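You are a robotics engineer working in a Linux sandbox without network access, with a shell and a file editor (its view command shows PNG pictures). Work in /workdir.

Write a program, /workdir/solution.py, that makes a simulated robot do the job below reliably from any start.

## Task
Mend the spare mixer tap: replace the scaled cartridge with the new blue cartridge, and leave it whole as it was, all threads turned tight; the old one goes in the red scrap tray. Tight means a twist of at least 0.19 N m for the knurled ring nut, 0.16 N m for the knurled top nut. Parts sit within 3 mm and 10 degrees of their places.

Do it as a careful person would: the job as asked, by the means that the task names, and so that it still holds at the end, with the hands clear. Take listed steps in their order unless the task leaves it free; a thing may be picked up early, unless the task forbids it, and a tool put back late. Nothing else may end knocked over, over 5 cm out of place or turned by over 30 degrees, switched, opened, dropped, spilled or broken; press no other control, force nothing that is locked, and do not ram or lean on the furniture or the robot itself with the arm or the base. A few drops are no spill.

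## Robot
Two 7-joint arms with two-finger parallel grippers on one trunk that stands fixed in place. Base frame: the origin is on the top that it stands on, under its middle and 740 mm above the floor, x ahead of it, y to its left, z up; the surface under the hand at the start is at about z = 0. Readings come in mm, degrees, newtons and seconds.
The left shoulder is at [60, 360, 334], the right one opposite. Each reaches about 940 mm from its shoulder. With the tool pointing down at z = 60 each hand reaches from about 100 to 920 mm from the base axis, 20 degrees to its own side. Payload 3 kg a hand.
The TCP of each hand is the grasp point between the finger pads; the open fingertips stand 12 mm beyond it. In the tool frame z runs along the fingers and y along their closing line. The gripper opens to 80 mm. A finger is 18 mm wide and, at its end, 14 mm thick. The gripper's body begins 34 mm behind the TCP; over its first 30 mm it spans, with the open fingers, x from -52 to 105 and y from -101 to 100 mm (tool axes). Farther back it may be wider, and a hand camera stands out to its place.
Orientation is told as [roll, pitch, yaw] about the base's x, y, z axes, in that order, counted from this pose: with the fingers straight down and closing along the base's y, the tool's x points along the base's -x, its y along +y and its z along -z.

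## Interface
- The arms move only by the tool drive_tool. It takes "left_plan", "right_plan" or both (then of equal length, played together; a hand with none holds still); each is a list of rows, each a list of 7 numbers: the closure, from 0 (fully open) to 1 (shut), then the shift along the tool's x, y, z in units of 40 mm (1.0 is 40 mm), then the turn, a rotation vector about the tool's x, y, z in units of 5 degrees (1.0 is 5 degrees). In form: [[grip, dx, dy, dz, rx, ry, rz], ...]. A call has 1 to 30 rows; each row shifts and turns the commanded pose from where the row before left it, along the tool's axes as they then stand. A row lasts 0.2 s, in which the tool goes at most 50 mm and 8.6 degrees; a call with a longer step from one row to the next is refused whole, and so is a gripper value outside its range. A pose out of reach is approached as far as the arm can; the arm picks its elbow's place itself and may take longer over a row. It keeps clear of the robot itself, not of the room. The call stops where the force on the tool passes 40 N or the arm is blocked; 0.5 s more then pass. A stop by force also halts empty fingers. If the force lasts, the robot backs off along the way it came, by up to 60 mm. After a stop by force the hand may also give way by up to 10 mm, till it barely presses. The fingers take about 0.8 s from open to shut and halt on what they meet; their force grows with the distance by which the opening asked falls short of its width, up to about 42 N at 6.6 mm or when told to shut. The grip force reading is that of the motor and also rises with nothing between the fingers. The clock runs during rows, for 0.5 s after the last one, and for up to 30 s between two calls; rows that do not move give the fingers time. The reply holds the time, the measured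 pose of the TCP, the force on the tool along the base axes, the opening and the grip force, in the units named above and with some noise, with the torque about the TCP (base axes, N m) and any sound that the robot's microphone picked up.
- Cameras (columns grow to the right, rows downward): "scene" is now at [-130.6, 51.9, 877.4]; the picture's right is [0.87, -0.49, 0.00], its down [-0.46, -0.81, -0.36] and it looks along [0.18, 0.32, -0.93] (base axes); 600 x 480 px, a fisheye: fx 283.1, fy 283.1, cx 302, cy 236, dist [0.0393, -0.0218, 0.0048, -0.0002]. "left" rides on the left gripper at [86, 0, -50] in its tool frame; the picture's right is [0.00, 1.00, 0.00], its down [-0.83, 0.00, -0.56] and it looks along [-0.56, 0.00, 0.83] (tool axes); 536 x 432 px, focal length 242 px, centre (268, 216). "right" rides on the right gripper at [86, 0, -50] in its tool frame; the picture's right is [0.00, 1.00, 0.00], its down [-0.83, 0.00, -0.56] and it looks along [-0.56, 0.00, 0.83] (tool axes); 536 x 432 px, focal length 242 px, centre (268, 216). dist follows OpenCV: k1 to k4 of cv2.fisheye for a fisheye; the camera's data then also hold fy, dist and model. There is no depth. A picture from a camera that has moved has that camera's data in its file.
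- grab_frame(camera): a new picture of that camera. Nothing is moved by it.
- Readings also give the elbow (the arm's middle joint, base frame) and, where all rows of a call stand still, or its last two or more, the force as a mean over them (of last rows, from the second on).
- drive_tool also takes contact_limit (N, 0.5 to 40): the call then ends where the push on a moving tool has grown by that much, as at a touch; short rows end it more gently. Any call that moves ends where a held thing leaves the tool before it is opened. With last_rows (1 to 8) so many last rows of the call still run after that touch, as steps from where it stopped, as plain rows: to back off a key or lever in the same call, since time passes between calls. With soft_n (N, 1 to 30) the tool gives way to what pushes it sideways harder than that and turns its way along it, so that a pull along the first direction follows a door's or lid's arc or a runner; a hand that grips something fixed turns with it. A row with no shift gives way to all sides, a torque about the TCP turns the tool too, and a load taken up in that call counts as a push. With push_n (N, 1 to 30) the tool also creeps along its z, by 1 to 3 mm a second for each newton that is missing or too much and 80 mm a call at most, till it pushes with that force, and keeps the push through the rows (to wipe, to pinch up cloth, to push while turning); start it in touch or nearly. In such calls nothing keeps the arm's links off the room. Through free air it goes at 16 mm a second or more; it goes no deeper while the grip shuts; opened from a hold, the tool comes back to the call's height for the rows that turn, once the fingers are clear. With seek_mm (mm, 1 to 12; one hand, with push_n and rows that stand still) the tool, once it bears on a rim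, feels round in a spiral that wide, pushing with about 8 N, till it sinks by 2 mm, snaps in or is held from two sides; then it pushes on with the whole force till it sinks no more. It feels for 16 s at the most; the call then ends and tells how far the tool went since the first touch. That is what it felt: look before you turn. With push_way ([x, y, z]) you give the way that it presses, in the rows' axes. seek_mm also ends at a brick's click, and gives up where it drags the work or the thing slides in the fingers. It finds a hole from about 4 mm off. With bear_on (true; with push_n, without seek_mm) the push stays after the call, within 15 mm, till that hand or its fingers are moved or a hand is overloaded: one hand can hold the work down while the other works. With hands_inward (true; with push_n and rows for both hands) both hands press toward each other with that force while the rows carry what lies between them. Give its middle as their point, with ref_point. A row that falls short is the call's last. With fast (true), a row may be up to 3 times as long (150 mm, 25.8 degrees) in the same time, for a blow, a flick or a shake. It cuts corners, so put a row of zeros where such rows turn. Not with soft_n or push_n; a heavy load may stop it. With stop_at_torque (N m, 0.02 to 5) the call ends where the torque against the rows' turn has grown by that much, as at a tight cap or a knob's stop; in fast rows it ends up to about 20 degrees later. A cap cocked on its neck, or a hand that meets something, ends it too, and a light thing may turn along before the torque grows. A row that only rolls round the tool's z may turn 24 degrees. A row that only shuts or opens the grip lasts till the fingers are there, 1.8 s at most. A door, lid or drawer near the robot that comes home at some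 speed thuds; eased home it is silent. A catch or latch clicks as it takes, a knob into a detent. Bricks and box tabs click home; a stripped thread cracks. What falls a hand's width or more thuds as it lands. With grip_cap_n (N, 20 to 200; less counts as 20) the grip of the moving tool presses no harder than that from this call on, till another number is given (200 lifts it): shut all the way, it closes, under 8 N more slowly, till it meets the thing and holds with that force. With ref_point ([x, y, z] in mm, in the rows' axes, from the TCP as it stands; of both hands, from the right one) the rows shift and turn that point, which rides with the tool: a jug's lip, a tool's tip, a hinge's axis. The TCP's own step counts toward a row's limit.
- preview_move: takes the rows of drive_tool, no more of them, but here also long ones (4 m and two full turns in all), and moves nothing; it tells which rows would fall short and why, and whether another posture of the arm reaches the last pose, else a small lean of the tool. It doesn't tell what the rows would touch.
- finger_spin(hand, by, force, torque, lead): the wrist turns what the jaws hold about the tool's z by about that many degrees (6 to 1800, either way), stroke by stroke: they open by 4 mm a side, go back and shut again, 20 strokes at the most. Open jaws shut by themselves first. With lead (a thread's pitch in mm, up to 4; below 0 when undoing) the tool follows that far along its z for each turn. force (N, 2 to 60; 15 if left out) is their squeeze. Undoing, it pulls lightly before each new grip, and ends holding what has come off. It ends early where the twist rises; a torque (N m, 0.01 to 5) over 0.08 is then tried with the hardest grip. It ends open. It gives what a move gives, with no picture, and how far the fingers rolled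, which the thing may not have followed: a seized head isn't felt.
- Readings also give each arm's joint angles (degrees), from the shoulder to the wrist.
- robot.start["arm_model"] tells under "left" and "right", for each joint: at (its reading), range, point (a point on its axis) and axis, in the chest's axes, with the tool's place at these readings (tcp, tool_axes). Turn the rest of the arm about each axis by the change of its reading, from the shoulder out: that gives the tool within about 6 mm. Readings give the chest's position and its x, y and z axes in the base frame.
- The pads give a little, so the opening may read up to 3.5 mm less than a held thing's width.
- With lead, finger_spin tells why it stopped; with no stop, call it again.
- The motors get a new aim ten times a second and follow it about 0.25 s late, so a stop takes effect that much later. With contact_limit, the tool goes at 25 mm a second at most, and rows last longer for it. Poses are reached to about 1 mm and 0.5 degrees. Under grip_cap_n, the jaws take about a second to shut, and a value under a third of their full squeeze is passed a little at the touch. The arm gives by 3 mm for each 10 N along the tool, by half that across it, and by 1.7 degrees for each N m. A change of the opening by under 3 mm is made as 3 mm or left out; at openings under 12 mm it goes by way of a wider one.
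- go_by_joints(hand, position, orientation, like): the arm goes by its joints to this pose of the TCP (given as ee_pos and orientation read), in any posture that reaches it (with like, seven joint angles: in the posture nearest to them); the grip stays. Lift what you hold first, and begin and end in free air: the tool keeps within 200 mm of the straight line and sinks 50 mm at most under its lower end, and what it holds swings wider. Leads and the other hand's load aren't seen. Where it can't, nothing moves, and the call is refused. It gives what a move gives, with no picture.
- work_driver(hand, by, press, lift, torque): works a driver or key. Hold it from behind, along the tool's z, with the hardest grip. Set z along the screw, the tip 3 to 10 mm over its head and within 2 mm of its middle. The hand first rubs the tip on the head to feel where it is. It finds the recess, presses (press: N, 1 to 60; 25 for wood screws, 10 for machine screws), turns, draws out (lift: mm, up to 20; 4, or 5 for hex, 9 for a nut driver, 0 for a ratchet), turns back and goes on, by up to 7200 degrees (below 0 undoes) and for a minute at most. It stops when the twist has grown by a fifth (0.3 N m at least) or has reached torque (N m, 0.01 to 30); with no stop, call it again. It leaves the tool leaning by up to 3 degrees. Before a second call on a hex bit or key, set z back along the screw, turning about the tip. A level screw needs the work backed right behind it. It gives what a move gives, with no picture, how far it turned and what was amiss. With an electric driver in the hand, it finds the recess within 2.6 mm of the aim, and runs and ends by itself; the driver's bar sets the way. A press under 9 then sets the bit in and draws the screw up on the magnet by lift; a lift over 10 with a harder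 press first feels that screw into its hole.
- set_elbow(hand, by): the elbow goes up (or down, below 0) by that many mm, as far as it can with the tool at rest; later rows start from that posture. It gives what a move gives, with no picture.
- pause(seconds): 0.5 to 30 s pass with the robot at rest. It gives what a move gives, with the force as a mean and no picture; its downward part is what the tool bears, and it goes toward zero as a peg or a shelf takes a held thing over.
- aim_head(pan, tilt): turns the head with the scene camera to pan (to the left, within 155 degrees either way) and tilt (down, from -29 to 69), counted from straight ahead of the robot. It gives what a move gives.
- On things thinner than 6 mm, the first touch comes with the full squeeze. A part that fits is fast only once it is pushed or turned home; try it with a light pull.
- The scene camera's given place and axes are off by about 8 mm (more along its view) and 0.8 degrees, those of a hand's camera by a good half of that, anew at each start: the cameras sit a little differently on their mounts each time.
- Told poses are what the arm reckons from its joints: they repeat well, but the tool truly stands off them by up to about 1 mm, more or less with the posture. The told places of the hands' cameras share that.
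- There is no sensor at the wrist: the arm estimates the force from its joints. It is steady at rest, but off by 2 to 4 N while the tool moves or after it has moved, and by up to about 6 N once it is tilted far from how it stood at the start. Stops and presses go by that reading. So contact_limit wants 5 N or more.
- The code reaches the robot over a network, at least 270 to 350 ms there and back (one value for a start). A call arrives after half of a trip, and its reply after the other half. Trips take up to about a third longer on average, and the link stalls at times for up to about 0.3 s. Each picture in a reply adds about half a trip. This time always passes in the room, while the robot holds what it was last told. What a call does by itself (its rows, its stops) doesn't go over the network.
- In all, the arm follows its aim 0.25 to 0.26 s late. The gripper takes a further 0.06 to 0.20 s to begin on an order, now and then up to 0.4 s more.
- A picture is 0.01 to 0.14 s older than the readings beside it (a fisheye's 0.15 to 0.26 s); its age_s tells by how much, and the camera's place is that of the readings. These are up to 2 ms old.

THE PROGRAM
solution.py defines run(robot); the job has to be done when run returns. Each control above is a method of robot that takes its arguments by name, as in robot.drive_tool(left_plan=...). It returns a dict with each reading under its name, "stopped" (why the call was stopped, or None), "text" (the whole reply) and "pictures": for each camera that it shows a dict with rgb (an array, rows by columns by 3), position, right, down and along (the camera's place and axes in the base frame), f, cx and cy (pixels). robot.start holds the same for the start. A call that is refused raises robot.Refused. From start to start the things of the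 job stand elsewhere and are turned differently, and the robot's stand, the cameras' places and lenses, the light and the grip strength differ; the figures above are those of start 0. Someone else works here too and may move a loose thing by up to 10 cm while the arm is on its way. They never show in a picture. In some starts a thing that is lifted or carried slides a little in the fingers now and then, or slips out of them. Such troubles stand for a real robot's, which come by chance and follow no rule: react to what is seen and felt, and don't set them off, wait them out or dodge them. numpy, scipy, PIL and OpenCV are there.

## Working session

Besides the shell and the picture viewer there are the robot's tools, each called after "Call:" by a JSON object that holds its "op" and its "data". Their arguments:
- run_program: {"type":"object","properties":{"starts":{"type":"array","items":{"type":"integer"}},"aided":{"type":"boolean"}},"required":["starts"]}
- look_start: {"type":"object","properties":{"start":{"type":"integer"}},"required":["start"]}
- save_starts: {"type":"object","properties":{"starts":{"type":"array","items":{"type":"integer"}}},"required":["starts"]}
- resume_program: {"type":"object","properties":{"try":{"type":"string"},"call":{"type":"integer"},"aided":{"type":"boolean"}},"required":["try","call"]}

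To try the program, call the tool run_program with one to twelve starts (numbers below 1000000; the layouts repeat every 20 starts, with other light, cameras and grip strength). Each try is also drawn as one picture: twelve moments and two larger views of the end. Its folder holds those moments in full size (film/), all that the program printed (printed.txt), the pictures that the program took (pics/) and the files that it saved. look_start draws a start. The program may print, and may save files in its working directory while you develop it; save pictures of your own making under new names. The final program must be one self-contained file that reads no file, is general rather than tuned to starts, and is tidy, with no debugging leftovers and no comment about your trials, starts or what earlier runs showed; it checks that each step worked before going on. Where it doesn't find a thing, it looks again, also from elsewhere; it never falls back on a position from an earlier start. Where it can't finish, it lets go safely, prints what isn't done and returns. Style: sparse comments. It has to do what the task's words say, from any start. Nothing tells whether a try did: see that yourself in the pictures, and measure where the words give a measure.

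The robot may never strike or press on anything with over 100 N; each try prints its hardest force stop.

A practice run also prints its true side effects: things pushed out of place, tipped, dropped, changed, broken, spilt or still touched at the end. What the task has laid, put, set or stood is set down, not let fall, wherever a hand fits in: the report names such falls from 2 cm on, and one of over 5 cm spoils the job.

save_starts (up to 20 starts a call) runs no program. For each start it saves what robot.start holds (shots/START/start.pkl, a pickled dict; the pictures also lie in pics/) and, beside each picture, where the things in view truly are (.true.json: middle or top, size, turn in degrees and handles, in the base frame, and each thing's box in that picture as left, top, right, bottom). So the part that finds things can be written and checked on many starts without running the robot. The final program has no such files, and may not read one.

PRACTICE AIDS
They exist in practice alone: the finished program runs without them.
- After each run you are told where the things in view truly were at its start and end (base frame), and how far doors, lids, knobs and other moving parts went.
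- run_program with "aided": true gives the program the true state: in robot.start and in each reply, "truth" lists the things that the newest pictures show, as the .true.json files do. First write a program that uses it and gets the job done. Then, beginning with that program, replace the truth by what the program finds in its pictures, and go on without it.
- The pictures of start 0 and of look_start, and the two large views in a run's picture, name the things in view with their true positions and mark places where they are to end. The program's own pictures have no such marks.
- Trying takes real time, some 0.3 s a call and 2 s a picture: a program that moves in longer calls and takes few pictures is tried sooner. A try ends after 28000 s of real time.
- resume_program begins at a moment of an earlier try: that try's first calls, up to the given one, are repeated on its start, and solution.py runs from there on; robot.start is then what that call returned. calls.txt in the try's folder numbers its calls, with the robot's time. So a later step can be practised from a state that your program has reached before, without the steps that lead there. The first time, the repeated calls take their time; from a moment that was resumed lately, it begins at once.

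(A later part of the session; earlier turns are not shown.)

```bash
cd /workdir; cat src/p6_job.py
```

```text
class Workplace:
    """The two arms and what is known of the bench: looking round, and travelling over it."""

    PARKED = [-140, 15, 0, 110, 0, 55, 0]

    def __init__(self, robot):
        self.robot = robot
        self.left, self.right = self.arms = [Arm(robot, "left"), Arm(robot, "right")]
        self.left.pair = self.right.pair = self.arms
        self.worker, self.bumps = self.right, 0
        self.bench = Bench()
        self.nut = Part("top nut", [(12, 0), (11.6, 12.6)], 15, 3.3, 14, 23.3, 143, 137.4, 133, 0)
        self.lever = Part("lever", [(18.5, 0), (18.6, 14.3), (17.3, 16.3)], 16.3, 5, 14.5, 37.4, 143, 117, 117, 16,
                          [np.r_[BAR, BAR - Z * 6]])
        self.dome = Part("dome", [(25.7, 0), (25, 20.3), (13.8, 27)], 27, 24, 22, 50.5, 107, 90.3, 89, 30)
        self.ring = Part("ring nut", [(23.2, 0), (23, 15), (13.3, 15.3)], 15, 20, 14.5, 45.7, 104, 97, 92, 37)
        self.old, self.new = cartridge("old cartridge"), cartridge("new cartridge")

    def station(self, arm, azimuth, radius=430, z=400):
        """Two pictures, side by side, from high over the bench."""
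        arm.swing(at(arm.shoulder + heading(azimuth) * radius, z), azimuth, 25, 380)
        first = arm.look()
        arm.move(arm.aim_p + arm.aim_R[:, 1] * 35)
        return first, arm.look()

    def park_left(self):
        self.left.swing(at(self.left.shoulder + heading(125) * 520, 380), 125, 0, 330)
        self.left.take_posture(self.PARKED)

    def use(self, arm):
        """Bring this arm out, with the other one out of its way."""
        left, right = self.arms
        if arm is left and self.worker is right:
            self.straighten(right)
            right.move(at(right.aim_p, max(right.aim_p[2], 240)))
            right.swing(at(right.shoulder + heading(45) * 560, 380), 45, 0, 380)
            right.take_posture(right.posture(at(right.shoulder + heading(20) * 470, 400), 20))
            left.take_posture(left.posture(at(left.shoulder + heading(125) * 520, 380), 125))
        elif arm is right and self.worker is left:
            self.park_left()
        self.worker = arm
        return arm

    def seek(self, views, find, name):
        """What find makes of the views; till it finds its thing, more are taken from elsewhere."""
        left, right = self.arms
        for arm, azimuth, radius in ((right, 52, 540), (right, 25, 540), (left, 20, 380), (left, -25, 380), (left, 55, 380)):
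            found = find()
            if found is not None:
                return found
            pair = self.station(self.use(arm), azimuth, radius, 380)
            views.append(pair[0])
        raise Failed(f"the {name} was not found")

    def survey(self):
        """Find the tap, the tray and the new cartridge, and map all else that stands on the bench."""
        left, right = self.arms
        pairs = [self.station(right, 10)] + [self.station(left, azimuth) for azimuth in (-40, 0, 35, 70)]
        self.park_left()
        pairs += [self.station(right, azimuth) for azimuth in (38, 66)]
        views = [first for first, _ in pairs]
        for arm in self.arms:
            calibrate(arm, views)

        def tap():
            rough, score = spot(views, "wood", 15, 58, 35, at([330, 100], 0), 300)
            note("wood", score)
            if score < 0.1:
                return None
            azimuth = bearing(rough - self.use(right).shoulder)
            right.swing(at(right.shoulder + heading(55) * 500, 300), azimuth - 85, 0, 300)
            for twist in (-175, -90, 0, 88):
                right.swing(at(rough, 230), azimuth - twist, 0, 230)
                views.append(right.look())
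            pose = find_tap(views[-4:], rough)
            return None if pose is None else refine(self.arms, views, pose)

        def tray():
            rough, score = spot(views, "red", 10, 55, 35)
            pose, share = locate(views, TRAY, "red", [np.r_[rough, yaw] for yaw in (0, 45, 90, 135)], [10, 10, 0, 30], (10, 6, 3, 2))
            note("red", score, share)
            return pose if score > 0.25 and share > 0.12 else None

        def new():
            rough, score = spot(views, "blue", 25, 17, 22)
            note("blue", score)
            return locate(views, CARTRIDGE_TOP, "blue", [np.r_[rough, 0]], [8, 8, 0, 0], (6, 4, 2))[0] if score > 0.25 else None

        self.tap = self.seek(views, tap, "tap")
        self.axis, self.spout = at(self.tap, 0), self.tap[3]
        self.azimuth = bearing(self.axis - right.shoulder)
        self.tray, self.new.pose = self.seek(views, tray, "tray"), self.seek(views, new, "new cartridge")
        for view in views:
            self.bench.carve(view)
        for pair in pairs:
            self.bench.measure(*pair)
        for name, pieces, pose in (("tap", TAP, self.tap), ("tray", TRAY_SHELL, self.tray), (self.new.name, self.new.pieces, self.new.pose)):
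            self.bench.put(name, placed(pieces, pose))
        self.bench.conclude([arm.shoulder for arm in self.arms])
        self.chart_tap(self.nut)

    def chart_tap(self, top):
        """Map the tap with all its parts up to this one."""
        pieces = [drum(26, 0, 148), box(0, 100, -14, 14, 0, 130)] if top in (self.nut, self.lever) else [drum(26, 0, 143)]
        self.bench.put("spindle", placed(pieces, self.tap) if top else [])

    def floor(self, places):
        """The height of the board or the tray's floor at these places, else that of the bench."""
        board, tray = (self.bench.footprint(*placed(pieces, pose)) for pieces, pose in ((BOARD, self.tap), (TRAY, self.tray)))
        return np.maximum(17.0 * board, 4.0 * tray)[self.bench.cells(places)]

    def lack(self, arm, poses, margin):
        """How much higher the hand and its load must go to pass through these poses."""
        points = hand_points(arm.opening)
        if arm.load:
            points = np.r_[points, arm.load.carried()]
        points = np.concatenate([points @ R.T + p for p, R in poses])
        forearm = np.concatenate([arm.forearm(p, R) for p, R in poses])
        return max(0.0, 15 - self.bench.room(points, margin), 15 - self.bench.headroom(forearm), 85 - points[:, 2].min())

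    def straighten(self, arm):
        """Bring an elbow that has strayed sideways back over the arm's line."""
        elbow = arm.chain(arm.q)[3][3] - arm.shoulder
        if abs(np.cross(heading(bearing(arm.p - arm.shoulder)), elbow)[2]) < 50 or arm.cramped(arm.p):
            return
        for _ in range(4):
            goal = arm.posture(arm.aim_p, arm.yaw, arm.lean, 0.1)
            if goal is None:
                return
            lack = self.lack(arm, [arm.chain(q)[:2] for q in np.linspace(arm.q, goal, 15)], 25)
            if not lack:
                try:
                    return arm.take_posture(goal)
                except self.robot.Refused:
                    lack = 40
            arm.move(arm.aim_p + Z * min(lack + 20, 120))

    def course(self, arm, p, yaw, lean, variant=0):
        """Poses that lead to a goal over all that stands on the bench and clear of the robot, or None.

        A cramped arm that finds no way backs out first."""
        if arm.posture(p, yaw, lean, 0.25) is None:
            return None
        along, first = arm.route(p, yaw, lean), arm.route(p, yaw, lean, 0)
        routes = sorted([along, first], key=len) + [arm.route(p, yaw, lean, share) for share in (1, 0.5)]
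        for poses in routes[variant:] + routes[:variant]:
            need = ndimage.maximum_filter1d([pose[0][2] + self.lack(arm, [pose], 20) for pose in poses], 3)
            heights = np.minimum(np.maximum.accumulate(need), np.maximum.accumulate(need[::-1])[::-1])
            poses = [(at(place, z), R) for (place, R), z in zip(poses, heights)] + [(p, tool(yaw, lean))]
            if arm.can(poses):
                return poses
        if arm.cramped(arm.p) and self.make_room(arm):
            self.straighten(arm)
            return self.course(arm, p, yaw, lean, variant)
        return None

    def reaches(self, arm, p, yaw, lean=0.0):
        return arm.posture(p, yaw, lean) is not None and self.course(arm, p, yaw, lean) is not None

    def arrives(self, arm, p, yaw, lean, attempts=2):
        """Travel to a pose; false where the arm did not get there."""
        if gap(arm.aim_p, p) < 3 and abs(wrap(arm.yaw - yaw)) + abs(arm.lean - lean) < 3 and arm.move(p, yaw, lean):
            return True
        for attempt in range(attempts):
            self.straighten(arm)
            poses = self.course(arm, p, yaw, lean, attempt)
            if poses and arm.follow(poses[:-1]):
                self.straighten(arm)
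                if arm.follow(poses[-1:]):
                    return True
            note("go", str(poses is None), _extra(arm.reply)[:150])
            if poses is None:
                self.make_room(arm)
                continue
            self.bumps += bool(arm.reply["stopped"])
            arm.retrace(poses)
            if self.bumps > 8:
                raise Failed("the arm keeps being stopped on its way")
        return False

    def go(self, arm, p, yaw, lean=0.0):
        if not self.arrives(arm, p, yaw, lean, 4):
            raise Failed("the arm did not get where it was sent")

    def make_room(self, arm):
        """Go up and toward the middle of the arm's reach, as far as the robot's own body allows."""
        middle = arm.shoulder + heading(45 if arm is self.right else 0) * 520
        for rise, way in ((30, 80), (0, 80), (0, 30), (40, 0)):
            p = arm.aim_p + Z * rise + unit(at(middle - arm.p, 0)) * way
            poses = [(at(place, p[2] + self.lack(arm, [(p, arm.aim_R)], 20)), arm.aim_R) for place in (arm.aim_p, p)]
            if arm.can(poses):
                return arm.follow(poses)

    def views_of(self, place, count=2, aside=0.0, levels=((150, 0), (200, 0), (170, 35), (240, 35), (300, 20))):
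        """Pictures of a place from straight above it, or so far aside, each with the hand turned another way."""
        arm = self.worker
        if not arm.load:
            arm = self.use(self.right if gap(place, self.right.shoulder) < 790 else self.left)
            arm.open(80)
        views, used = [], []
        azimuth = bearing(place[:3] - arm.shoulder)
        poses = [(z, arm.lean if arm.load else lean, azimuth - twist) for z, lean in levels for twist in (0, -90, 80, -45, 40, -170, -130)]
        poses = [(at(place[:3] - tool(yaw, lean) @ (View.PLACE - X * aside), z), yaw, lean) for z, lean, yaw in poses]
        for p, yaw, lean in sorted(poses, key=lambda pose: arm.cramped(pose[0]) > 40):
            if len(views) < count and all(abs(wrap(yaw - other)) > 35 for other in used):
                if not self.lack(arm, [(p, tool(yaw, lean))], 10) and self.reaches(arm, p, yaw, lean) and self.arrives(arm, p, yaw, lean):
                    views.append(arm.look())
                    used.append(yaw)
        return views


class Handler(Workplace):
    """Finding loose parts, picking them up and standing them down."""

    ROOMY, NARROW = (20, 15, 10, 5), (0, -5, -10)

    def mark(self, part, pose):
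        part.pose = pose
        self.bench.put(part.name, [] if pose is None else placed(part.pieces, pose))

    def sightings(self, views, part, reach):
        """Poses within reach of its last one in which the views may show a part as it lies now, each with its score."""
        near, yaws = part.pose, np.arange(0, 360, 10) if part.pitch == 90 else part.pose[3:]
        grid, scores = likeness(views, part.flats, near, reach, yaws)
        taken = self.bench.under(grid, part.width * 0.3, part.name) > self.floor(grid) + 3
        foreign = ndimage.minimum_filter(self.bench.seen, 5)[self.bench.cells(grid)] > 0
        score, found = scores.max(0) - 0.3 * taken - foreign, []
        peaks = np.argwhere(score == ndimage.maximum_filter(score, 15))
        for i, j in sorted(peaks, key=lambda peak: -score[tuple(peak)])[:4]:
            start = np.r_[grid[i, j], self.floor(grid[i, j]), yaws[scores[:, i, j].argmax()]]
            pose, share = locate(views, part.outline, None, [start], [3, 3, 0, 6 * (part.pitch == 90)], (6, 4, 2))
            top = placed([drum(10, 30, 33) - X * 30 * (part.pitch == 90)], pose)[0]
            blue = max(view.sample(colour(view, "blue"), view.project(top)).mean() for view in views)
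            if (blue > 0.3) == (part is self.new):
                found.append((share + score[i, j], pose, part.pitch))
        return found

    def spy(self, views, part, reach=125, any_way=False):
        """The pose of a part within reach of where it was last, or None; with any_way it may have tipped over."""
        was, found = part.pitch, []
        for pitch in part.pitches if any_way else [was]:
            part.lie(pitch)
            faint = 0.25 * (part is self.ring and pitch == 180)
            found += [(score + faint + 0.15 * (gap(pose, part.pose) < 6) * (not any_way), pose, pitch)
                      for score, pose, pitch in self.sightings(views, part, reach)]
        found.sort(key=lambda entry: -entry[0])
        note("spy", part, views, found)
        if not found or found[0][0] < 0.65:
            return part.lie(was)
        _, pose, pitch = found[0]
        part.lie(pitch)
        if part is self.lever:
            pose[3], share = bar_angle(views, pose, range(0, 360, 5))
            note("bar", part, views, pose, share)
        elif pitch == 90 and part.height < 50:
            pose[3] = part.pose[3] + wrap(pose[3] - part.pose[3], 180)
        return pose

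    def search(self, part):
        """Find a part from above: where it was last, and then round about and however it may lie; gives the views."""
        views, last = [], part.pose
        for shift in [None] * (not part.fallen) + [[0, 0], [0, 130], [0, -130], [120, 0], [-120, 0]]:
            if shift is None:
                close = self.views_of(last)
                pose = self.spy(close, part) if close else None
            else:
                part.fallen, part.pose = True, last
                views += self.views_of(last[:3] + at(shift, 0), 1, 0, ((230, 30), (280, 20), (230, 0)))
                pose = self.spy(views, part, 180 + 60 * any(shift), True) if views else None
            if pose is not None and (part.fallen or gap(pose, last) > 30):
                self.mark(part, pose)
                close = self.views_of(pose, 2, 45 * part.fallen)
                views += close
                pose = self.spy(close or views, part, 25, part.fallen)
                if pose is not None and part.fallen and not part.pitch:
                    part.pose, close = pose, self.views_of(pose) or views
                    pose = self.spy(close, part, 10)
            if pose is not None:
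                if part is self.new and not part.pitch:
                    pose[3] = lug_angle(close or views, pose)
                    note("lug", part, close, pose, 0)
                if part.fallen or gap(pose, last) > 4:
                    part.grasp, part.hidden = None, False
< truncated lines 286-614 >
... """Find the tap's axis by gripping the top nut from two sides, and its height by touching it."""
        nut, self.level = self.nut, 0.0
        arm = self.over_tap(nut.width + 14, self.TIGHT_END - 90)
        for twist in (self.TIGHT_END - 90, self.TIGHT_END):
            arm.move(at(self.axis, 160))
            arm.move(arm.aim_p, self.azimuth - twist)
            arm.settle(at(self.axis, nut.seat + nut.grip + 0.5), self.azimuth - twist)
            if not self.shut(arm, nut):
                raise Failed("the top nut was missed")
            arm.drive(arm.still(4))
            across = arm.R[:, 1] * [1, 1, 0]
            self.axis = self.axis + across * (across @ (arm.p - self.axis))
            arm.open(nut.width + 14)
        self.level = self.standing(nut) or 0.0
        note("axis", self.axis - self.tap[:3])

    def regrip(self, part, z, twist, force=200):
        """Let go of a part on the tap, turn the hand to this twist and take hold again."""
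        arm = self.right
        rows = arm.jaws(part.width + 12) + arm.rows([(at(self.axis, z), tool(arm.yaw))]) + arm.roll(twist - self.twist())
        arm.settle(at(self.axis, z), self.azimuth - twist, 0, rows)
        if not self.shut(arm, part, force):
            raise Failed(f"the {part.name} was missed")

    def unscrew(self, part, strokes):
        """Undo a nut; from so many strokes on, try with a light pull whether it has come off."""
        pitch, z = (1.0, 147.3) if part is self.nut else (1.5, 110.8)
        advance = pitch * self.STROKE / 360
        arm = self.over_tap(part.width + 12, self.TIGHT_END)
        for stroke in range(1, 12):
            self.regrip(part, z, self.TIGHT_END)
            arm.drive(arm.roll(-self.STROKE, -advance) + arm.still(2))
            if stroke >= strokes:
                before = arm.p[2]
                arm.drive(arm.rows([(arm.aim_p + Z * 3, arm.aim_R)]) + arm.still(3))
                if arm.p[2] - before > 2.0 and not arm.feel(arm.aim_p + Z * 14, 4, 10):
                    return self.hold(arm, part, np.r_[arm.p - Z * part.grip, 0])
            z = min(z + advance, part.rest + part.grip) if part is self.nut else z
        raise Failed(f"the {part.name} does not come off")

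    def lever_angle(self):
        """The bearing of the lever, seen from straight above the tap."""
        self.over_tap(80)
        views = self.views_of(self.axis, 3 if self.lever.fallen else 2, 0, ((235, 0), (280, 0)))
        angles = self.spout + (np.arange(0, 360, 4) if self.lever.fallen else np.arange(-12, 13, 3))
        angle, share = bar_angle(views, at(self.axis, self.lever.seat + self.lever.raised - 2), angles)
        note("bar", self.lever, None, np.r_[0, 0, 0, angle], share)
        return angle if share > 0.3 else self.spout

    def lift_off(self, part):
        """Take hold of a part that lies loose or is pushed onto the tap, and draw it up."""
        arm, yaw, lean = self.use(self.right), self.azimuth - self.TIGHT_END, 0
        facing = self.spout + 90 if part is not self.lever else self.lever_angle() if part.fallen else self.spout
        self.mark(part, np.r_[at(self.axis, part.seat + part.raised), facing])
        if part is self.lever:
            yaw = next(yaw for yaw in facing + np.array([0, 180]) if arm.posture(at(self.axis, 150), yaw) is not None)
        elif part is not self.dome:
            self.chart_tap(None)
            arm, yaw, lean = self.choose_grasp(part) or (arm, yaw, lean)
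        self.go(self.use(arm), at(self.axis, 175 + part.raised), yaw, lean)
        arm.open(part.width + 14)
        if not self.seize(arm, part, yaw, lean):
            raise Failed(f"the {part.name} was missed")

    def clear_tap(self, arm, part):
        self.chart_tap({self.nut: self.lever, self.lever: self.dome, self.dome: self.ring, self.ring: self.new}.get(part))
        arm.move(at(arm.aim_p, part.grip + (118 if part in (self.old, self.new) else 158)))
        if arm is self.right and abs(arm.lean) < 1 and self.twist() < -100:
            arm.drive(arm.roll(-40 - self.twist()))

    def fell_on_tap(self, part):
        """After a drop: true where the part is on the tap, else it is looked for."""
        note("dropped", part, self.worker)
        self.worker.move(at(self.worker.aim_p, max(self.worker.aim_p[2], 120)))
        if not part.pitch and gap(part.pose, self.axis) < 130 and self.standing(part) is not None:
            self.chart_tap(part)
            return True
        self.search(part)
        return False

    def remove(self, part, strokes=0):
        """Take a part off the tap and stand it on the bench."""
        for _ in range(4):
            try:
                if part in (self.nut, self.ring):
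                    self.unscrew(part, strokes)
                else:
                    self.lift_off(part)
                self.clear_tap(self.worker, part)
                return self.lay_aside(self.worker, part)
            except Dropped:
                strokes = 1
                if not self.fell_on_tap(part):
                    return
        raise Failed(f"the {part.name} keeps slipping")

    def find_tray(self, views):
        """Correct the tray's pose by new pictures; true where it has stayed in its place."""
        rough, score = spot(views, "red", 10, 55, 35, self.tray, 130)
        starts = [self.tray] + [np.r_[rough, yaw] for yaw in (0, 45, 90, 135)]
        pose, share = locate(views, TRAY, "red", starts, [10, 10, 0, 30], (10, 6, 3, 2))
        note("tray", views, pose, self.tray, score, share)
        stayed = gap(pose, self.tray) < 10
        if share > 0.15:
            self.tray = pose
            self.bench.put("tray", placed(TRAY_SHELL, pose))
        return stayed and share > 0.15

    def bin_old(self, arm):
        old = self.old
        for _ in range(4):
            for p, yaw in islice(self.goals(arm, old, 0, arm.lean), 80):
                if self.reaches(arm, p, yaw, arm.lean) and self.arrives(arm, p + Z * 80, yaw, arm.lean):
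                    break
            else:
                self.lay_aside(arm, old)
                arm = self.take(old)
                continue
            if self.find_tray([arm.look()]) and self.set_down(arm, old, p, yaw):
                return
            self.find_tray(self.views_of(self.tray))
        raise Failed("the old cartridge could not be put in the tray")

    def binned(self):
        return self.old.pose is not None and self.floor(self.old.pose[:3]) == 4

    def scrap(self, inside=True):
        """Draw the old cartridge out, or take it from where it lies, and set it down in the tray."""
        for _ in range(4):
            try:
                if inside:
                    self.lift_off(self.old)
                    self.clear_tap(self.worker, self.old)
                else:
                    self.take(self.old)
                return self.bin_old(self.worker)
            except Dropped:
                inside = self.fell_on_tap(self.old)
            except Failed:
                if self.binned():
                    return
                raise
        raise Failed("the old cartridge keeps slipping")

    def check_tray(self):
        """See that the old cartridge is still in the tray."""
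        self.find_tray(self.search(self.old))
        if not self.binned():
            self.scrap(False)

    def lower(self, arm, part):
        """Lower the held part till it touches; gives how high above its rest it is then."""
        arm.feel(at(arm.aim_p, part.rest + part.hang - 3.5), 2, 7)
        note("lower", part, arm)
        return arm.p[2] - part.hang - part.rest

    def fit_on(self, arm, part):
        """Put the held part on the tap and let go; false, with the part still held, where it does not go on."""
        turn, lean = arm.yaw - bearing(arm.aim_R @ part.turn[:, 0]), arm.lean
        for p, yaw in self.goals(arm, part, turn, lean):
            above = at(self.axis, 113 if part is self.new else 155) - tool(yaw, lean) @ part.offset
            if self.reaches(arm, p, yaw, lean) and self.arrives(arm, above + Z * 3, yaw, lean):
                break
        else:
            return False
        arm.settle(above, yaw, lean)
        note("carry", part, arm)
        height = self.lower(arm, part)
        for _ in range(3):
            if height < 2 or part is self.new and height < 22:
                break
            arm.push(arm.still(2), 8, seek_mm=5)
            note("seek", part, arm)
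            arm.move(arm.aim_p + Z)
            height, before = self.lower(arm, part), height
            if before - height < 1.5:
                break
        for twiddle in (4, -4, 8, -8) if part is self.lever else ():
            if 9 < height < 22:
                arm.move(arm.aim_p + Z * 2, yaw + twiddle)
                height = self.lower(arm, part)
        too_high = height > (9 if part is self.lever else part.entry - part.rest - 3)
        if too_high and not arm.feel(arm.aim_p + Z * 8, 2, 12):
            arm.move(above + Z * 3)
            return False
        part.pose = np.r_[at(self.axis, part.rest + height), arm.yaw - turn]
        arm.open(part.width + 12)
        arm.move(at(arm.aim_p, 175))
        return True

    def seat_cartridge(self):
        """Turn the cartridge, where its lug lies on the tap's rim, till it drops into the slot."""
        new = self.new
        for attempt in range(4):
            height = self.standing(new)
            if height is None or height < 3:
                return height is not None
            new.pose = np.r_[at(self.axis, new.seat + height), new.pose[3]]
            if attempt:
                new.pose[3] = lug_angle(self.views_of(self.axis), new.pose)
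            turn = wrap(self.spout + 90 - new.pose[3])
            arm = self.over_tap(new.width + 12, turn / 2 - 40)
            self.regrip(new, new.pose[2] + new.grip, turn / 2 - 40)
            for twiddle in (0, 11, -11, 22, -22, 33, -33):
                arm.move(at(self.axis, new.pose[2] + new.grip + 2.5))
                arm.drive(arm.roll(twiddle - turn / 2 - 40 - self.twist()))
                if self.lower(arm, new) < 5:
                    break
            arm.open(new.width + 12)
        return False

    def resists(self, twist):
        """Turn on slowly, three times; true where the nut stops the hand with this twist more often than not."""
        arm = self.right
        stops = [not arm.drive(arm.roll(33, 0, 3), stop_at_torque=twist) for _ in range(3)]
        note("torque", str(stops), self.twist())
        return sum(stops) >= 2

    def screw(self, part):
        """Run a nut down briskly, then slowly till it proves tight in two grips running."""
        pitch, strokes, angle, lowest, force, need = (1.0, 5, 264, 147.3, 200, 0.16) if part is self.nut else (1.5, 4, 240, 111.8, 28, 0.19)
        arm, z, proofs = self.over_tap(part.width + 12), part.rest + part.grip, 0
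        for stroke in range(strokes):
            self.regrip(part, z, self.LOOSE_END, force)
            if stroke == 0:
                arm.move(arm.aim_p - Z * 1.5)
            arm.drive(arm.roll(angle, pitch * angle / 360) + arm.still(2))
            z = max(z - pitch * angle / 360, lowest)
        for _ in range(7):
            self.regrip(part, lowest, self.LOOSE_END, force)
            watch = {"stop_at_torque": 0.35} if part is self.ring else {}
            arm.drive(arm.roll(160, 0.3 * pitch, 6 if watch else 10), **watch)
            proofs = proofs + 1 if self.resists(need + 0.08) else 0
            if proofs == 2:
                break
        arm.open(part.width + 12)
        return proofs == 2

    def make_fast(self, part):
        """Bring a part that lies on the tap home, and feel whether it is."""
        if part is self.new:
            return self.seat_cartridge()
        if part in (self.nut, self.ring) and not self.screw(part):
            return False
        height = self.standing(part, 28 if part is self.dome else 7)
        return height is not None and height < 2 and not (part is self.lever and part.fallen)

    def centre_lever(self):
        """Turn the lever, which the tightening drags along within its play, back over the spout."""
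        lever, arm = self.lever, self.right
        for _ in range(2):
            off = wrap(self.lever_angle() - self.spout)
            if abs(off) < 1.7:
                return
            yaw = next(yaw for yaw in self.spout + np.array([0, 180]) if arm.posture(at(self.axis, 150), yaw) is not None)
            self.go(arm, at(self.axis, 175), yaw)
            arm.open(lever.width + 14)
            arm.settle(at(self.axis, lever.seat + lever.grip + 1), yaw)
            if self.shut(arm, lever, 20):
                arm.drive(arm.roll(off, 0, 0.7) + arm.still(2), stop_at_torque=0.4)
            arm.open(lever.width + 14)

    def install(self, part):
        for _ in range(5):
            try:
                arm = self.take(part)
                if not self.fit_on(arm, part):
                    self.lay_aside(arm, part)
                    continue
            except Dropped:
                if not self.fell_on_tap(part):
                    continue
            self.chart_tap(part)
            if self.make_fast(part):
                part.fallen = False
                return self.mark(part, None)
            self.remove(part, 1)
        raise Failed(f"the {part.name} did not go on")

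    def steps(self):
        yield "finding the things of the job", self.survey
        yield "choosing places for the parts", self.share_out
        yield "feeling the tap", self.feel_tap
        for part, strokes in ((self.nut, 5), (self.lever, 0), (self.dome, 0), (self.ring, 4)):
            yield f"taking off the {part.name}", partial(self.remove, part, strokes)
        yield "putting the old cartridge in the tray", self.scrap
        for part in (self.new, self.ring, self.dome, self.lever, self.nut):
            yield f"fitting the {part.name}", partial(self.install, part)
        yield "setting the lever straight", self.centre_lever
        yield "checking the tray", self.check_tray

    def withdraw(self):
        """Set down what is still held, and lift the open hand clear."""
        arm = self.worker
        if arm.load:
            with suppress(Failed, self.robot.Refused):
                self.lay_aside(arm, arm.load)
        with suppress(Failed, self.robot.Refused):
            if arm.load:
                arm.feel(at(arm.aim_p, 5), 3, 7)
        with suppress(Failed, self.robot.Refused):
            arm.open(min(arm.opening + 12, 80))
            arm.move(at(arm.aim_p, max(arm.aim_p[2], 220)))


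def run(robot):
    mender = Mender(robot)
    steps = list(mender.steps())
    try:
        while steps:
            steps[0][1]()
            steps.pop(0)
        print("The tap is mended.")
    except (Failed, robot.Refused) as trouble:
        print(f"Stopped: {trouble}. Not done:", "; ".join(name for name, _ in steps))
    finally:
        mender.withdraw()
```

```bash
cd /workdir; sed -n 284,616p src/p6_job.py
```

```text
                if part.fallen or gap(pose, last) > 4:
                    part.grasp, part.hidden = None, False
                part.sure, part.fallen = True, False
                self.mark(part, pose)
                return close or views
        raise Failed(f"the {part.name} was not found")

    def grasps(self, arm, p, part, yaws, leans=(0,), margins=ROOMY):
        """The yaws and leans in which the open hand has room at p, the roomiest and most upright first."""
        points, options = hand_points(part.width + 16), []
        azimuth = bearing(p - arm.shoulder)
        for lean in leans:
            for yaw in yaws:
                if any(other is arm and abs(wrap(yaw - tried)) < 25 for other, tried in part.shunned):
                    continue
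                hand = points @ tool(yaw, lean).T + p
                margin = next((m for m in margins if self.bench.room(hand, m, part.name) > (5 if m > 0 else 1)), None)
                if margin is None or self.bench.headroom(arm.forearm(p, tool(yaw, lean))) <= 5:
                    continue
                if arm.posture(p, yaw, lean) is not None and arm.posture(p + Z * 60, yaw, lean, 0.5) is not None:
                    options.append((margin - 0.5 * abs(lean) - 0.02 * abs(wrap(yaw - azimuth)), yaw, lean))
        return sorted(options, reverse=True)

    def goals(self, arm, part, turn, lean):
        """Poses of the tool, turned and leant so against a part, that put it where it belongs; the best first."""
        if part is self.old:
            spots = sorted(([x, y, 0] for x in (-26, -13, 0, 13, 26) for y in (-16, 0, 16)), key=np.linalg.norm)
            points = part.carried()
            for margin in (20, 10, 5):
                for p in spots @ rot(Z * self.tray[3]).T + at(self.tray, 4 + part.grip):
                    yaws = [yaw for yaw in self.tray[3] + np.arange(0, 360, 22.5)
                            if self.bench.under(points @ tool(yaw, lean).T + p, 5, part.name).max() <= 4]
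                    for _, yaw, _ in self.grasps(arm, p, part, yaws, [lean], [margin])[:6]:
                        yield p, yaw
            return
        p = at(self.axis, part.rest + part.grip)
        yaws = {self.lever: [self.spout + turn], self.nut: [], self.ring: []}.get(part, [self.spout + 90 + turn])
        if part is not self.lever:
            yaws += [bearing(p - arm.shoulder) - twist for twist in (92, 2, -45, 45, -90, 135, -135, 180)]
        for yaw in yaws:
            if arm.posture(p, yaw, lean) is not None:
                yield p, yaw

    def choose_grasp(self, part, margins=ROOMY):
        """The arm, yaw and lean with which a part can be taken and brought where it belongs, or None."""
        p, facing = part.pose[:3] + Z * part.grip, part.pose[3]
        turns = np.arange(0, 360, 7.5)
        if part is self.lever or part.pitch:
            turns = turns[np.abs(wrap(turns, 180)) <= 40 * (not part.pitch)]
        for arm in (self.right, self.left):
            options = self.grasps(arm, p, part, facing + turns, (0, 15, -15, 30, -30, 42, -42), margins)
            if part is self.new:
                keyed = lambda yaw, lean: arm.posture(at(self.axis, 120), self.spout + 90 + yaw - facing, lean) is not None
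                options = sorted(((worth + 7 * keyed(yaw, lean), yaw, lean) for worth, yaw, lean in options), reverse=True)
            if part.grasp and part.grasp[0] is arm:
                options = self.grasps(arm, p, part, [part.grasp[1]], [part.grasp[2]], (5, 0)) + options
            goals = {}
            for _, yaw, lean in options[:80]:
                key = (lean, yaw if part is self.lever or part.pitch else 0)
                if key not in goals:
                    part.held(yaw - facing, lean)
                    goals[key] = next(self.goals(arm, part, yaw - facing, lean), None)
                if goals[key] and self.reaches(self.use(arm), p, yaw, lean):
                    return arm, yaw, lean
        return None

    def shut(self, arm, part, force=200):
        arm.drive(arm.jaws(0), grip_cap_n=force)
        return abs(arm.opening - part.width) < 2.5

    def hold(self, arm, part, pose):
        """Note that the arm holds the part that stood in this pose."""
        part.offset, part.turn = arm.R.T @ (pose[:3] - arm.p) * [1, 0, 1], arm.R.T @ rot(Z * pose[3])
        arm.load, part.hang, part.raised, part.shunned = part, arm.p[2] - pose[2], 0.0, []
        part.sure = part.fallen = part.hidden = False
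        self.mark(part, None)
        note("hold", part, arm)

    def seize(self, arm, part, yaw, lean):
        """Come down on a part, take hold and lift it a little; false where it was not there to be held."""
        tips = 12 * np.cos(np.radians(lean)) + 9 * np.sin(np.radians(abs(lean)))
        p, above = part.pose[:3] + Z * max(part.grip, tips + 2), arm.aim_p
        if not arm.feel(p + Z * 3, 5, 9):
            arm.settle(p, yaw, lean)
            if self.shut(arm, part):
                self.hold(arm, part, part.pose)
                if arm.feel(p + Z * 25, 5, 25):
                    arm.open(part.width + 14)
                    raise Failed(f"the {part.name} is stuck")
                return True
            arm.open(min(arm.opening + 20, 80) if arm.opening > part.width else part.width + 16)
        arm.move(above)
        return False

    def pick(self, arm, part, yaw, lean):
        """Go over a part, see that it is still there, and take it; false where it is not."""
        self.use(arm).open(part.width + 16)
        if not self.arrives(arm, part.pose[:3] + Z * (part.grip + 60), yaw, lean):
            part.shunned.append((arm, yaw))
            return False
        seen = self.spy([arm.look()], part)
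        if seen is not None:
            off, turned = gap(seen, part.pose), abs(wrap(seen[3] - part.pose[3]))
            if off > 6 or part is not self.nut and not part.pitch and (off > 2 or turned > 4 or not part.grasp):
                self.mark(part, seen)
            there = off < 6 and turned < 8
        else:
            # The hand's own view may be blocked: trust a part that was found unmoved after the last such miss.
            there, part.hidden = part.hidden, True
        if there and self.seize(arm, part, yaw, lean):
            return True
        part.sure = False
        return False

    def draw_out(self, part, margins):
        """Move a hemmed-in cartridge to a free place, holding it high up by its spindle; false where there is no way."""
        usual = part.grip, part.width
        for hold in ((62, 9.5), (73, 6)) if part in (self.old, self.new) and not part.pitch else ():
            try:
                part.grip, part.width = hold
                choice = self.choose_grasp(part, margins)
                if choice is None:
                    continue
                arm, _, lean = choice
                part.grip, part.width = usual
                part.held(0, lean)
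                p, yaw = self.parking(arm, part, lean)
                part.grip, part.width = hold
                note("draw_out", part.name, hold, margins, p)
                if self.pick(arm, part, *choice[1:]):
                    self.places[part] = at(p, part.grip), yaw
                    self.lay_aside(arm, part)
                part.sure, part.grasp = False, None
                return True
            finally:
                part.grip, part.width = usual
        return False

    def take(self, part):
        """Pick a part up from the bench, upright; gives the arm that holds it."""
        for _ in range(10):
            if not part.sure or part is self.nut:
                self.search(part)
            if part.pitch and part is not self.old:
                self.stand_up(part)
                continue
            for margins in (self.ROOMY, self.NARROW):
                choice = self.choose_grasp(part, margins)
                if choice or self.draw_out(part, margins):
                    break
            else:
                raise Failed(f"the {part.name} cannot be reached")
            note("choice", part.name, margins, str(choice and choice[1:]))
            if choice and self.pick(choice[0], part, *choice[1:]):
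                return choice[0]
        raise Failed(f"the {part.name} could not be picked up")

    def free_place(self, arm, part, leans=(0.0,)):
        """The tool's pose that puts a part on a free place near the tap, with room for the hand in these leans, or None."""
        bench, fingers = self.bench, hand_points(part.width + 16)
        touch, low = (-(points @ tool(0, leans[0]).T)[:, 2].min() for points in (part.carried(), fingers))
        if low > touch + 10:
            return None
        free = bench.heights(part.width / 2 + 5, part.name)[::2, ::2] == 0
        places = np.c_[bench.xy[::2, ::2][free], np.full(free.sum(), max(touch, low + 1.5))]
        cost, reach, left = (np.linalg.norm((places - point)[:, :2], axis=1) for point in (self.axis, arm.shoulder, self.left.shoulder))
        cost += 9 * np.maximum((430 if arm is self.right else 300) - reach, 0) + 9 * np.maximum(reach - 730, 0)
        cost += 3 * np.maximum(215 - left, 0) + arm.cramped(places) ** 2 / 13
        cost[places[:, 0] > 570] = np.inf
        order = np.argsort(cost)[:1200]
        places, cost = places[order], cost[order]
        yaws = np.arange(0, 360, 15)
        costs = np.full((len(yaws), len(places)), np.inf)
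        for row, yaw in zip(costs, yaws):
            turns = [tool(yaw, lean) for lean in leans]
            hand = places[:, None] + np.concatenate([fingers @ R.T for R in turns])
            foot = places[:, None] + part.carried() @ turns[0].T
            clear = np.min([bench.headroom(arm.forearm(places, R)) for R in turns], axis=0) > 20
            for margin in (8, 15, 25):
                bare = bench.under(foot, min(margin + 4, 18), part.name).max(1) == 0
                fits = clear & bare & (bench.room(hand, margin, part.name) > 5)
                row[fits] = cost[fits] - 3 * margin
        for _ in range(400):
            row, column = np.unravel_index(costs.argmin(), costs.shape)
            if not np.isfinite(costs[row, column]):
                break
            p, yaw = places[column], yaws[row]
            if all(arm.posture(p, yaw, lean) is not None for lean in leans):
                poses = self.course(arm, p, yaw, leans[0])
                if poses and (len(leans) == 1 or arm.can(poses[::4] + [(p, tool(yaw, lean)) for lean in leans])):
                    return p, yaw
            costs[np.ix_(np.abs(wrap(yaws - yaw)) < 20, np.linalg.norm(places - p, axis=1) < 22)] = np.inf
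        return None

    def parking(self, arm, part, lean):
        place = self.free_place(arm, part, [lean])
        if place is None:
            raise Failed(f"there is no room for the {part.name}")
        return place

    def share_out(self):
        """Choose a place on the bench for each part that comes off, the largest first."""
        self.bench.put("scrap", placed([drum(20, 0, 78)], self.tray))
        self.places = {}
        for part in (self.lever, self.dome, self.ring, self.nut):
            p, yaw = self.places[part] = self.parking(self.right, part, 0)
            fingers = box(-10, 10, -part.width / 2 - 22, part.width / 2 + 22, 0, 1)
            self.bench.put(f"place of {part.name}", placed(part.pieces + [fingers], np.r_[at(p, 0), yaw]))
        self.bench.put("scrap", [])

    def touch_down(self, arm, part, p):
        """Lower the held part till it stands at p; false where something else was in the way."""
        above = arm.aim_p
        note("carry", part, arm)
        if arm.feel(p + Z * (16 if part is self.lever else 10), 5, 9) or not arm.feel(p - Z * 7, 1.5):
            arm.move(above)
            return False
        note("down", part, arm, p)
        self.mark(part, np.r_[at(arm.p + arm.R @ part.offset, self.floor(p)), bearing(arm.R @ part.turn[:, 0])])
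        return True

    def set_down(self, arm, part, p, yaw):
        if not self.touch_down(arm, part, p):
            return False
        arm.open(part.width + 14)
        part.grasp = (arm, yaw, arm.lean)
        arm.move(p + Z * 60)
        seen = self.spy([arm.look()], part, 15)
        part.sure = seen is not None and gap(seen, part.pose) < 6
        return True

    def lay_aside(self, arm, part):
        self.bench.put(f"place of {part.name}", [])
        for attempt in range(3):
            p, yaw = self.places.pop(part, (None, None))
            if p is None or self.bench.under(p, part.width / 2 + 4) > 0 or not self.grasps(arm, p, part, [yaw], [arm.lean]):
                p, yaw = self.parking(arm, part, arm.lean)
            if self.arrives(arm, p + Z * 60, yaw, arm.lean) and self.set_down(arm, part, p, yaw):
                return part.sure or self.search(part)
            self.bench.put(f"in the way of {part.name} {attempt}", [drum(40, 0, 80) + at(p, 0)])
        raise Failed(f"the {part.name} could not be set down")

    def tipping_plans(self, part):
        """Ways to tip a part: the arm, its first grasp, where it takes it again leant (or None), and where it sets it down."""
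        p, facing = part.pose[:3] + Z * part.grip, part.pose[3]
        least = 50 if part.pitch == 90 and part.height < 50 else 74 if part.width < 30 else 84
        for arm in (self.right, self.left):
            for angle in [angle for angle in (88, 76, 64, 52) if angle >= least]:
                for first, sense in ((-32, 1), (45, -1), (-20, 1), (30, -1), (0, 1), (15, -1)):
                    turn, last = 180 * (sense > 0), first + sense * angle
                    yaws = [facing + turn] if part.pitch == 90 else range(0, 360, 20)
                    options = self.grasps(arm, p, part, yaws, [first])[:4] + self.grasps(arm, p, part, yaws, (0, 15, -15, 30, -30))[:8]
                    grasp = next((option[1:] for option in options if self.reaches(self.use(arm), p, *option[1:])), None)
                    part.held(turn, first)
                    end = grasp and self.free_place(arm, part, [last, 0])
                    if end:
                        part.held(turn, grasp[1])
                        between = None if grasp[1] == first else self.free_place(arm, part, [grasp[1], first])
                        if between or grasp[1] == first:
                            yield arm, turn, grasp, between and (*between, first), (*end, last)

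    def stand_up(self, part):
        """Tip a fallen part a quarter turn toward upright: take it with the hand leant one way, set it down leant the other."""
        arm, turn, grasp, between, end = next(self.tipping_plans(part), [None] * 5)
        if arm is None:
            raise Failed(f"the {part.name} has fallen over and cannot be stood up")
        note("plan", part.name, part.pitch, arm.side, str((turn, grasp, between, end)))
        if part.pitch == 180:
            part.pose[3] = grasp[0] - turn
        if not self.pick(arm, part, *grasp):
            return
        if between:
            p, yaw, lean = between
            self.go(arm, p + Z * 60, yaw, arm.lean)
            if not self.touch_down(arm, part, p):
                return self.lay_aside(arm, part)
            arm.open(part.width + 8)
            arm.move(p + Z * 4)
            arm.move(p + Z * 4, yaw, lean)
            part.sure = False
            if not self.seize(arm, part, yaw, lean):
                return
        p, yaw, lean = end
        self.go(arm, p + Z * 60, yaw, lean)
        if not arm.feel(p + Z * 8, 5, 9):
            arm.feel(p - Z, 1.2)
        note("tumble", arm.p[2] - p[2], arm.force)
        middle = arm.p + arm.R @ (part.offset + part.turn @ part.middle)
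        arm.open(part.width + 14)
        arm.move(p + Z * 80)
        part.lie(part.pitch - 90)
        part.fallen = True
        self.mark(part, np.r_[at(middle, 0), yaw - turn])


class Mender(Handler):
    """The work at the tap. A hand's twist is its turn from the line of its arm; it grows as a nut is tightened."""

    STROKE, TIGHT_END, LOOSE_END = 264.0, 92.0, -172.0

    def over_tap(self, opening, twist=None, height=175):
        arm = self.use(self.right)
        if gap(arm.aim_p, self.axis) > 5 or abs(arm.lean) > 1:
            self.go(arm, at(self.axis, height), self.azimuth - (self.TIGHT_END if twist is None else twist))
        else:
            arm.move(at(self.axis, max(height, arm.aim_p[2])))
        arm.drive(arm.jaws(opening) + (arm.roll(twist - self.twist()) if twist is not None else []))
        return arm

    def twist(self):
        return wrap(self.azimuth - self.right.yaw + 40) - 40

    def standing(self, part, press=7):
        """How high above its seat the fingertips feel a part on the tap, or None where it is not there."""
        arm = self.over_tap(part.probe, height=200 if part in (self.old, self.new) else 175)
        home = part.seat + part.height + 12 + self.level
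        if not arm.feel(at(self.axis, home + 6), 5, 9):
            arm.feel(at(self.axis, home - 4), 1.2, 7)
        if arm.p[2] < home - 2.5:
            arm.move(at(self.axis, 175))
            return None
        if press > 7:
            arm.feel(at(self.axis, home - 14), 1.5, press)
            note("press", part, arm)
        part.raised = arm.p[2] - home
        note("standing", part.name, part.raised)
        arm.move(at(self.axis, max(175, arm.p[2] + 15)))
        return part.raised

    def feel_tap(self):
        """Find the tap's axis by gripping the top nut from two sides, and its height by touching it."""
        nut, self.level = self.nut, 0.0
        arm = self.over_tap(nut.width + 14, self.TIGHT_END - 90)
```

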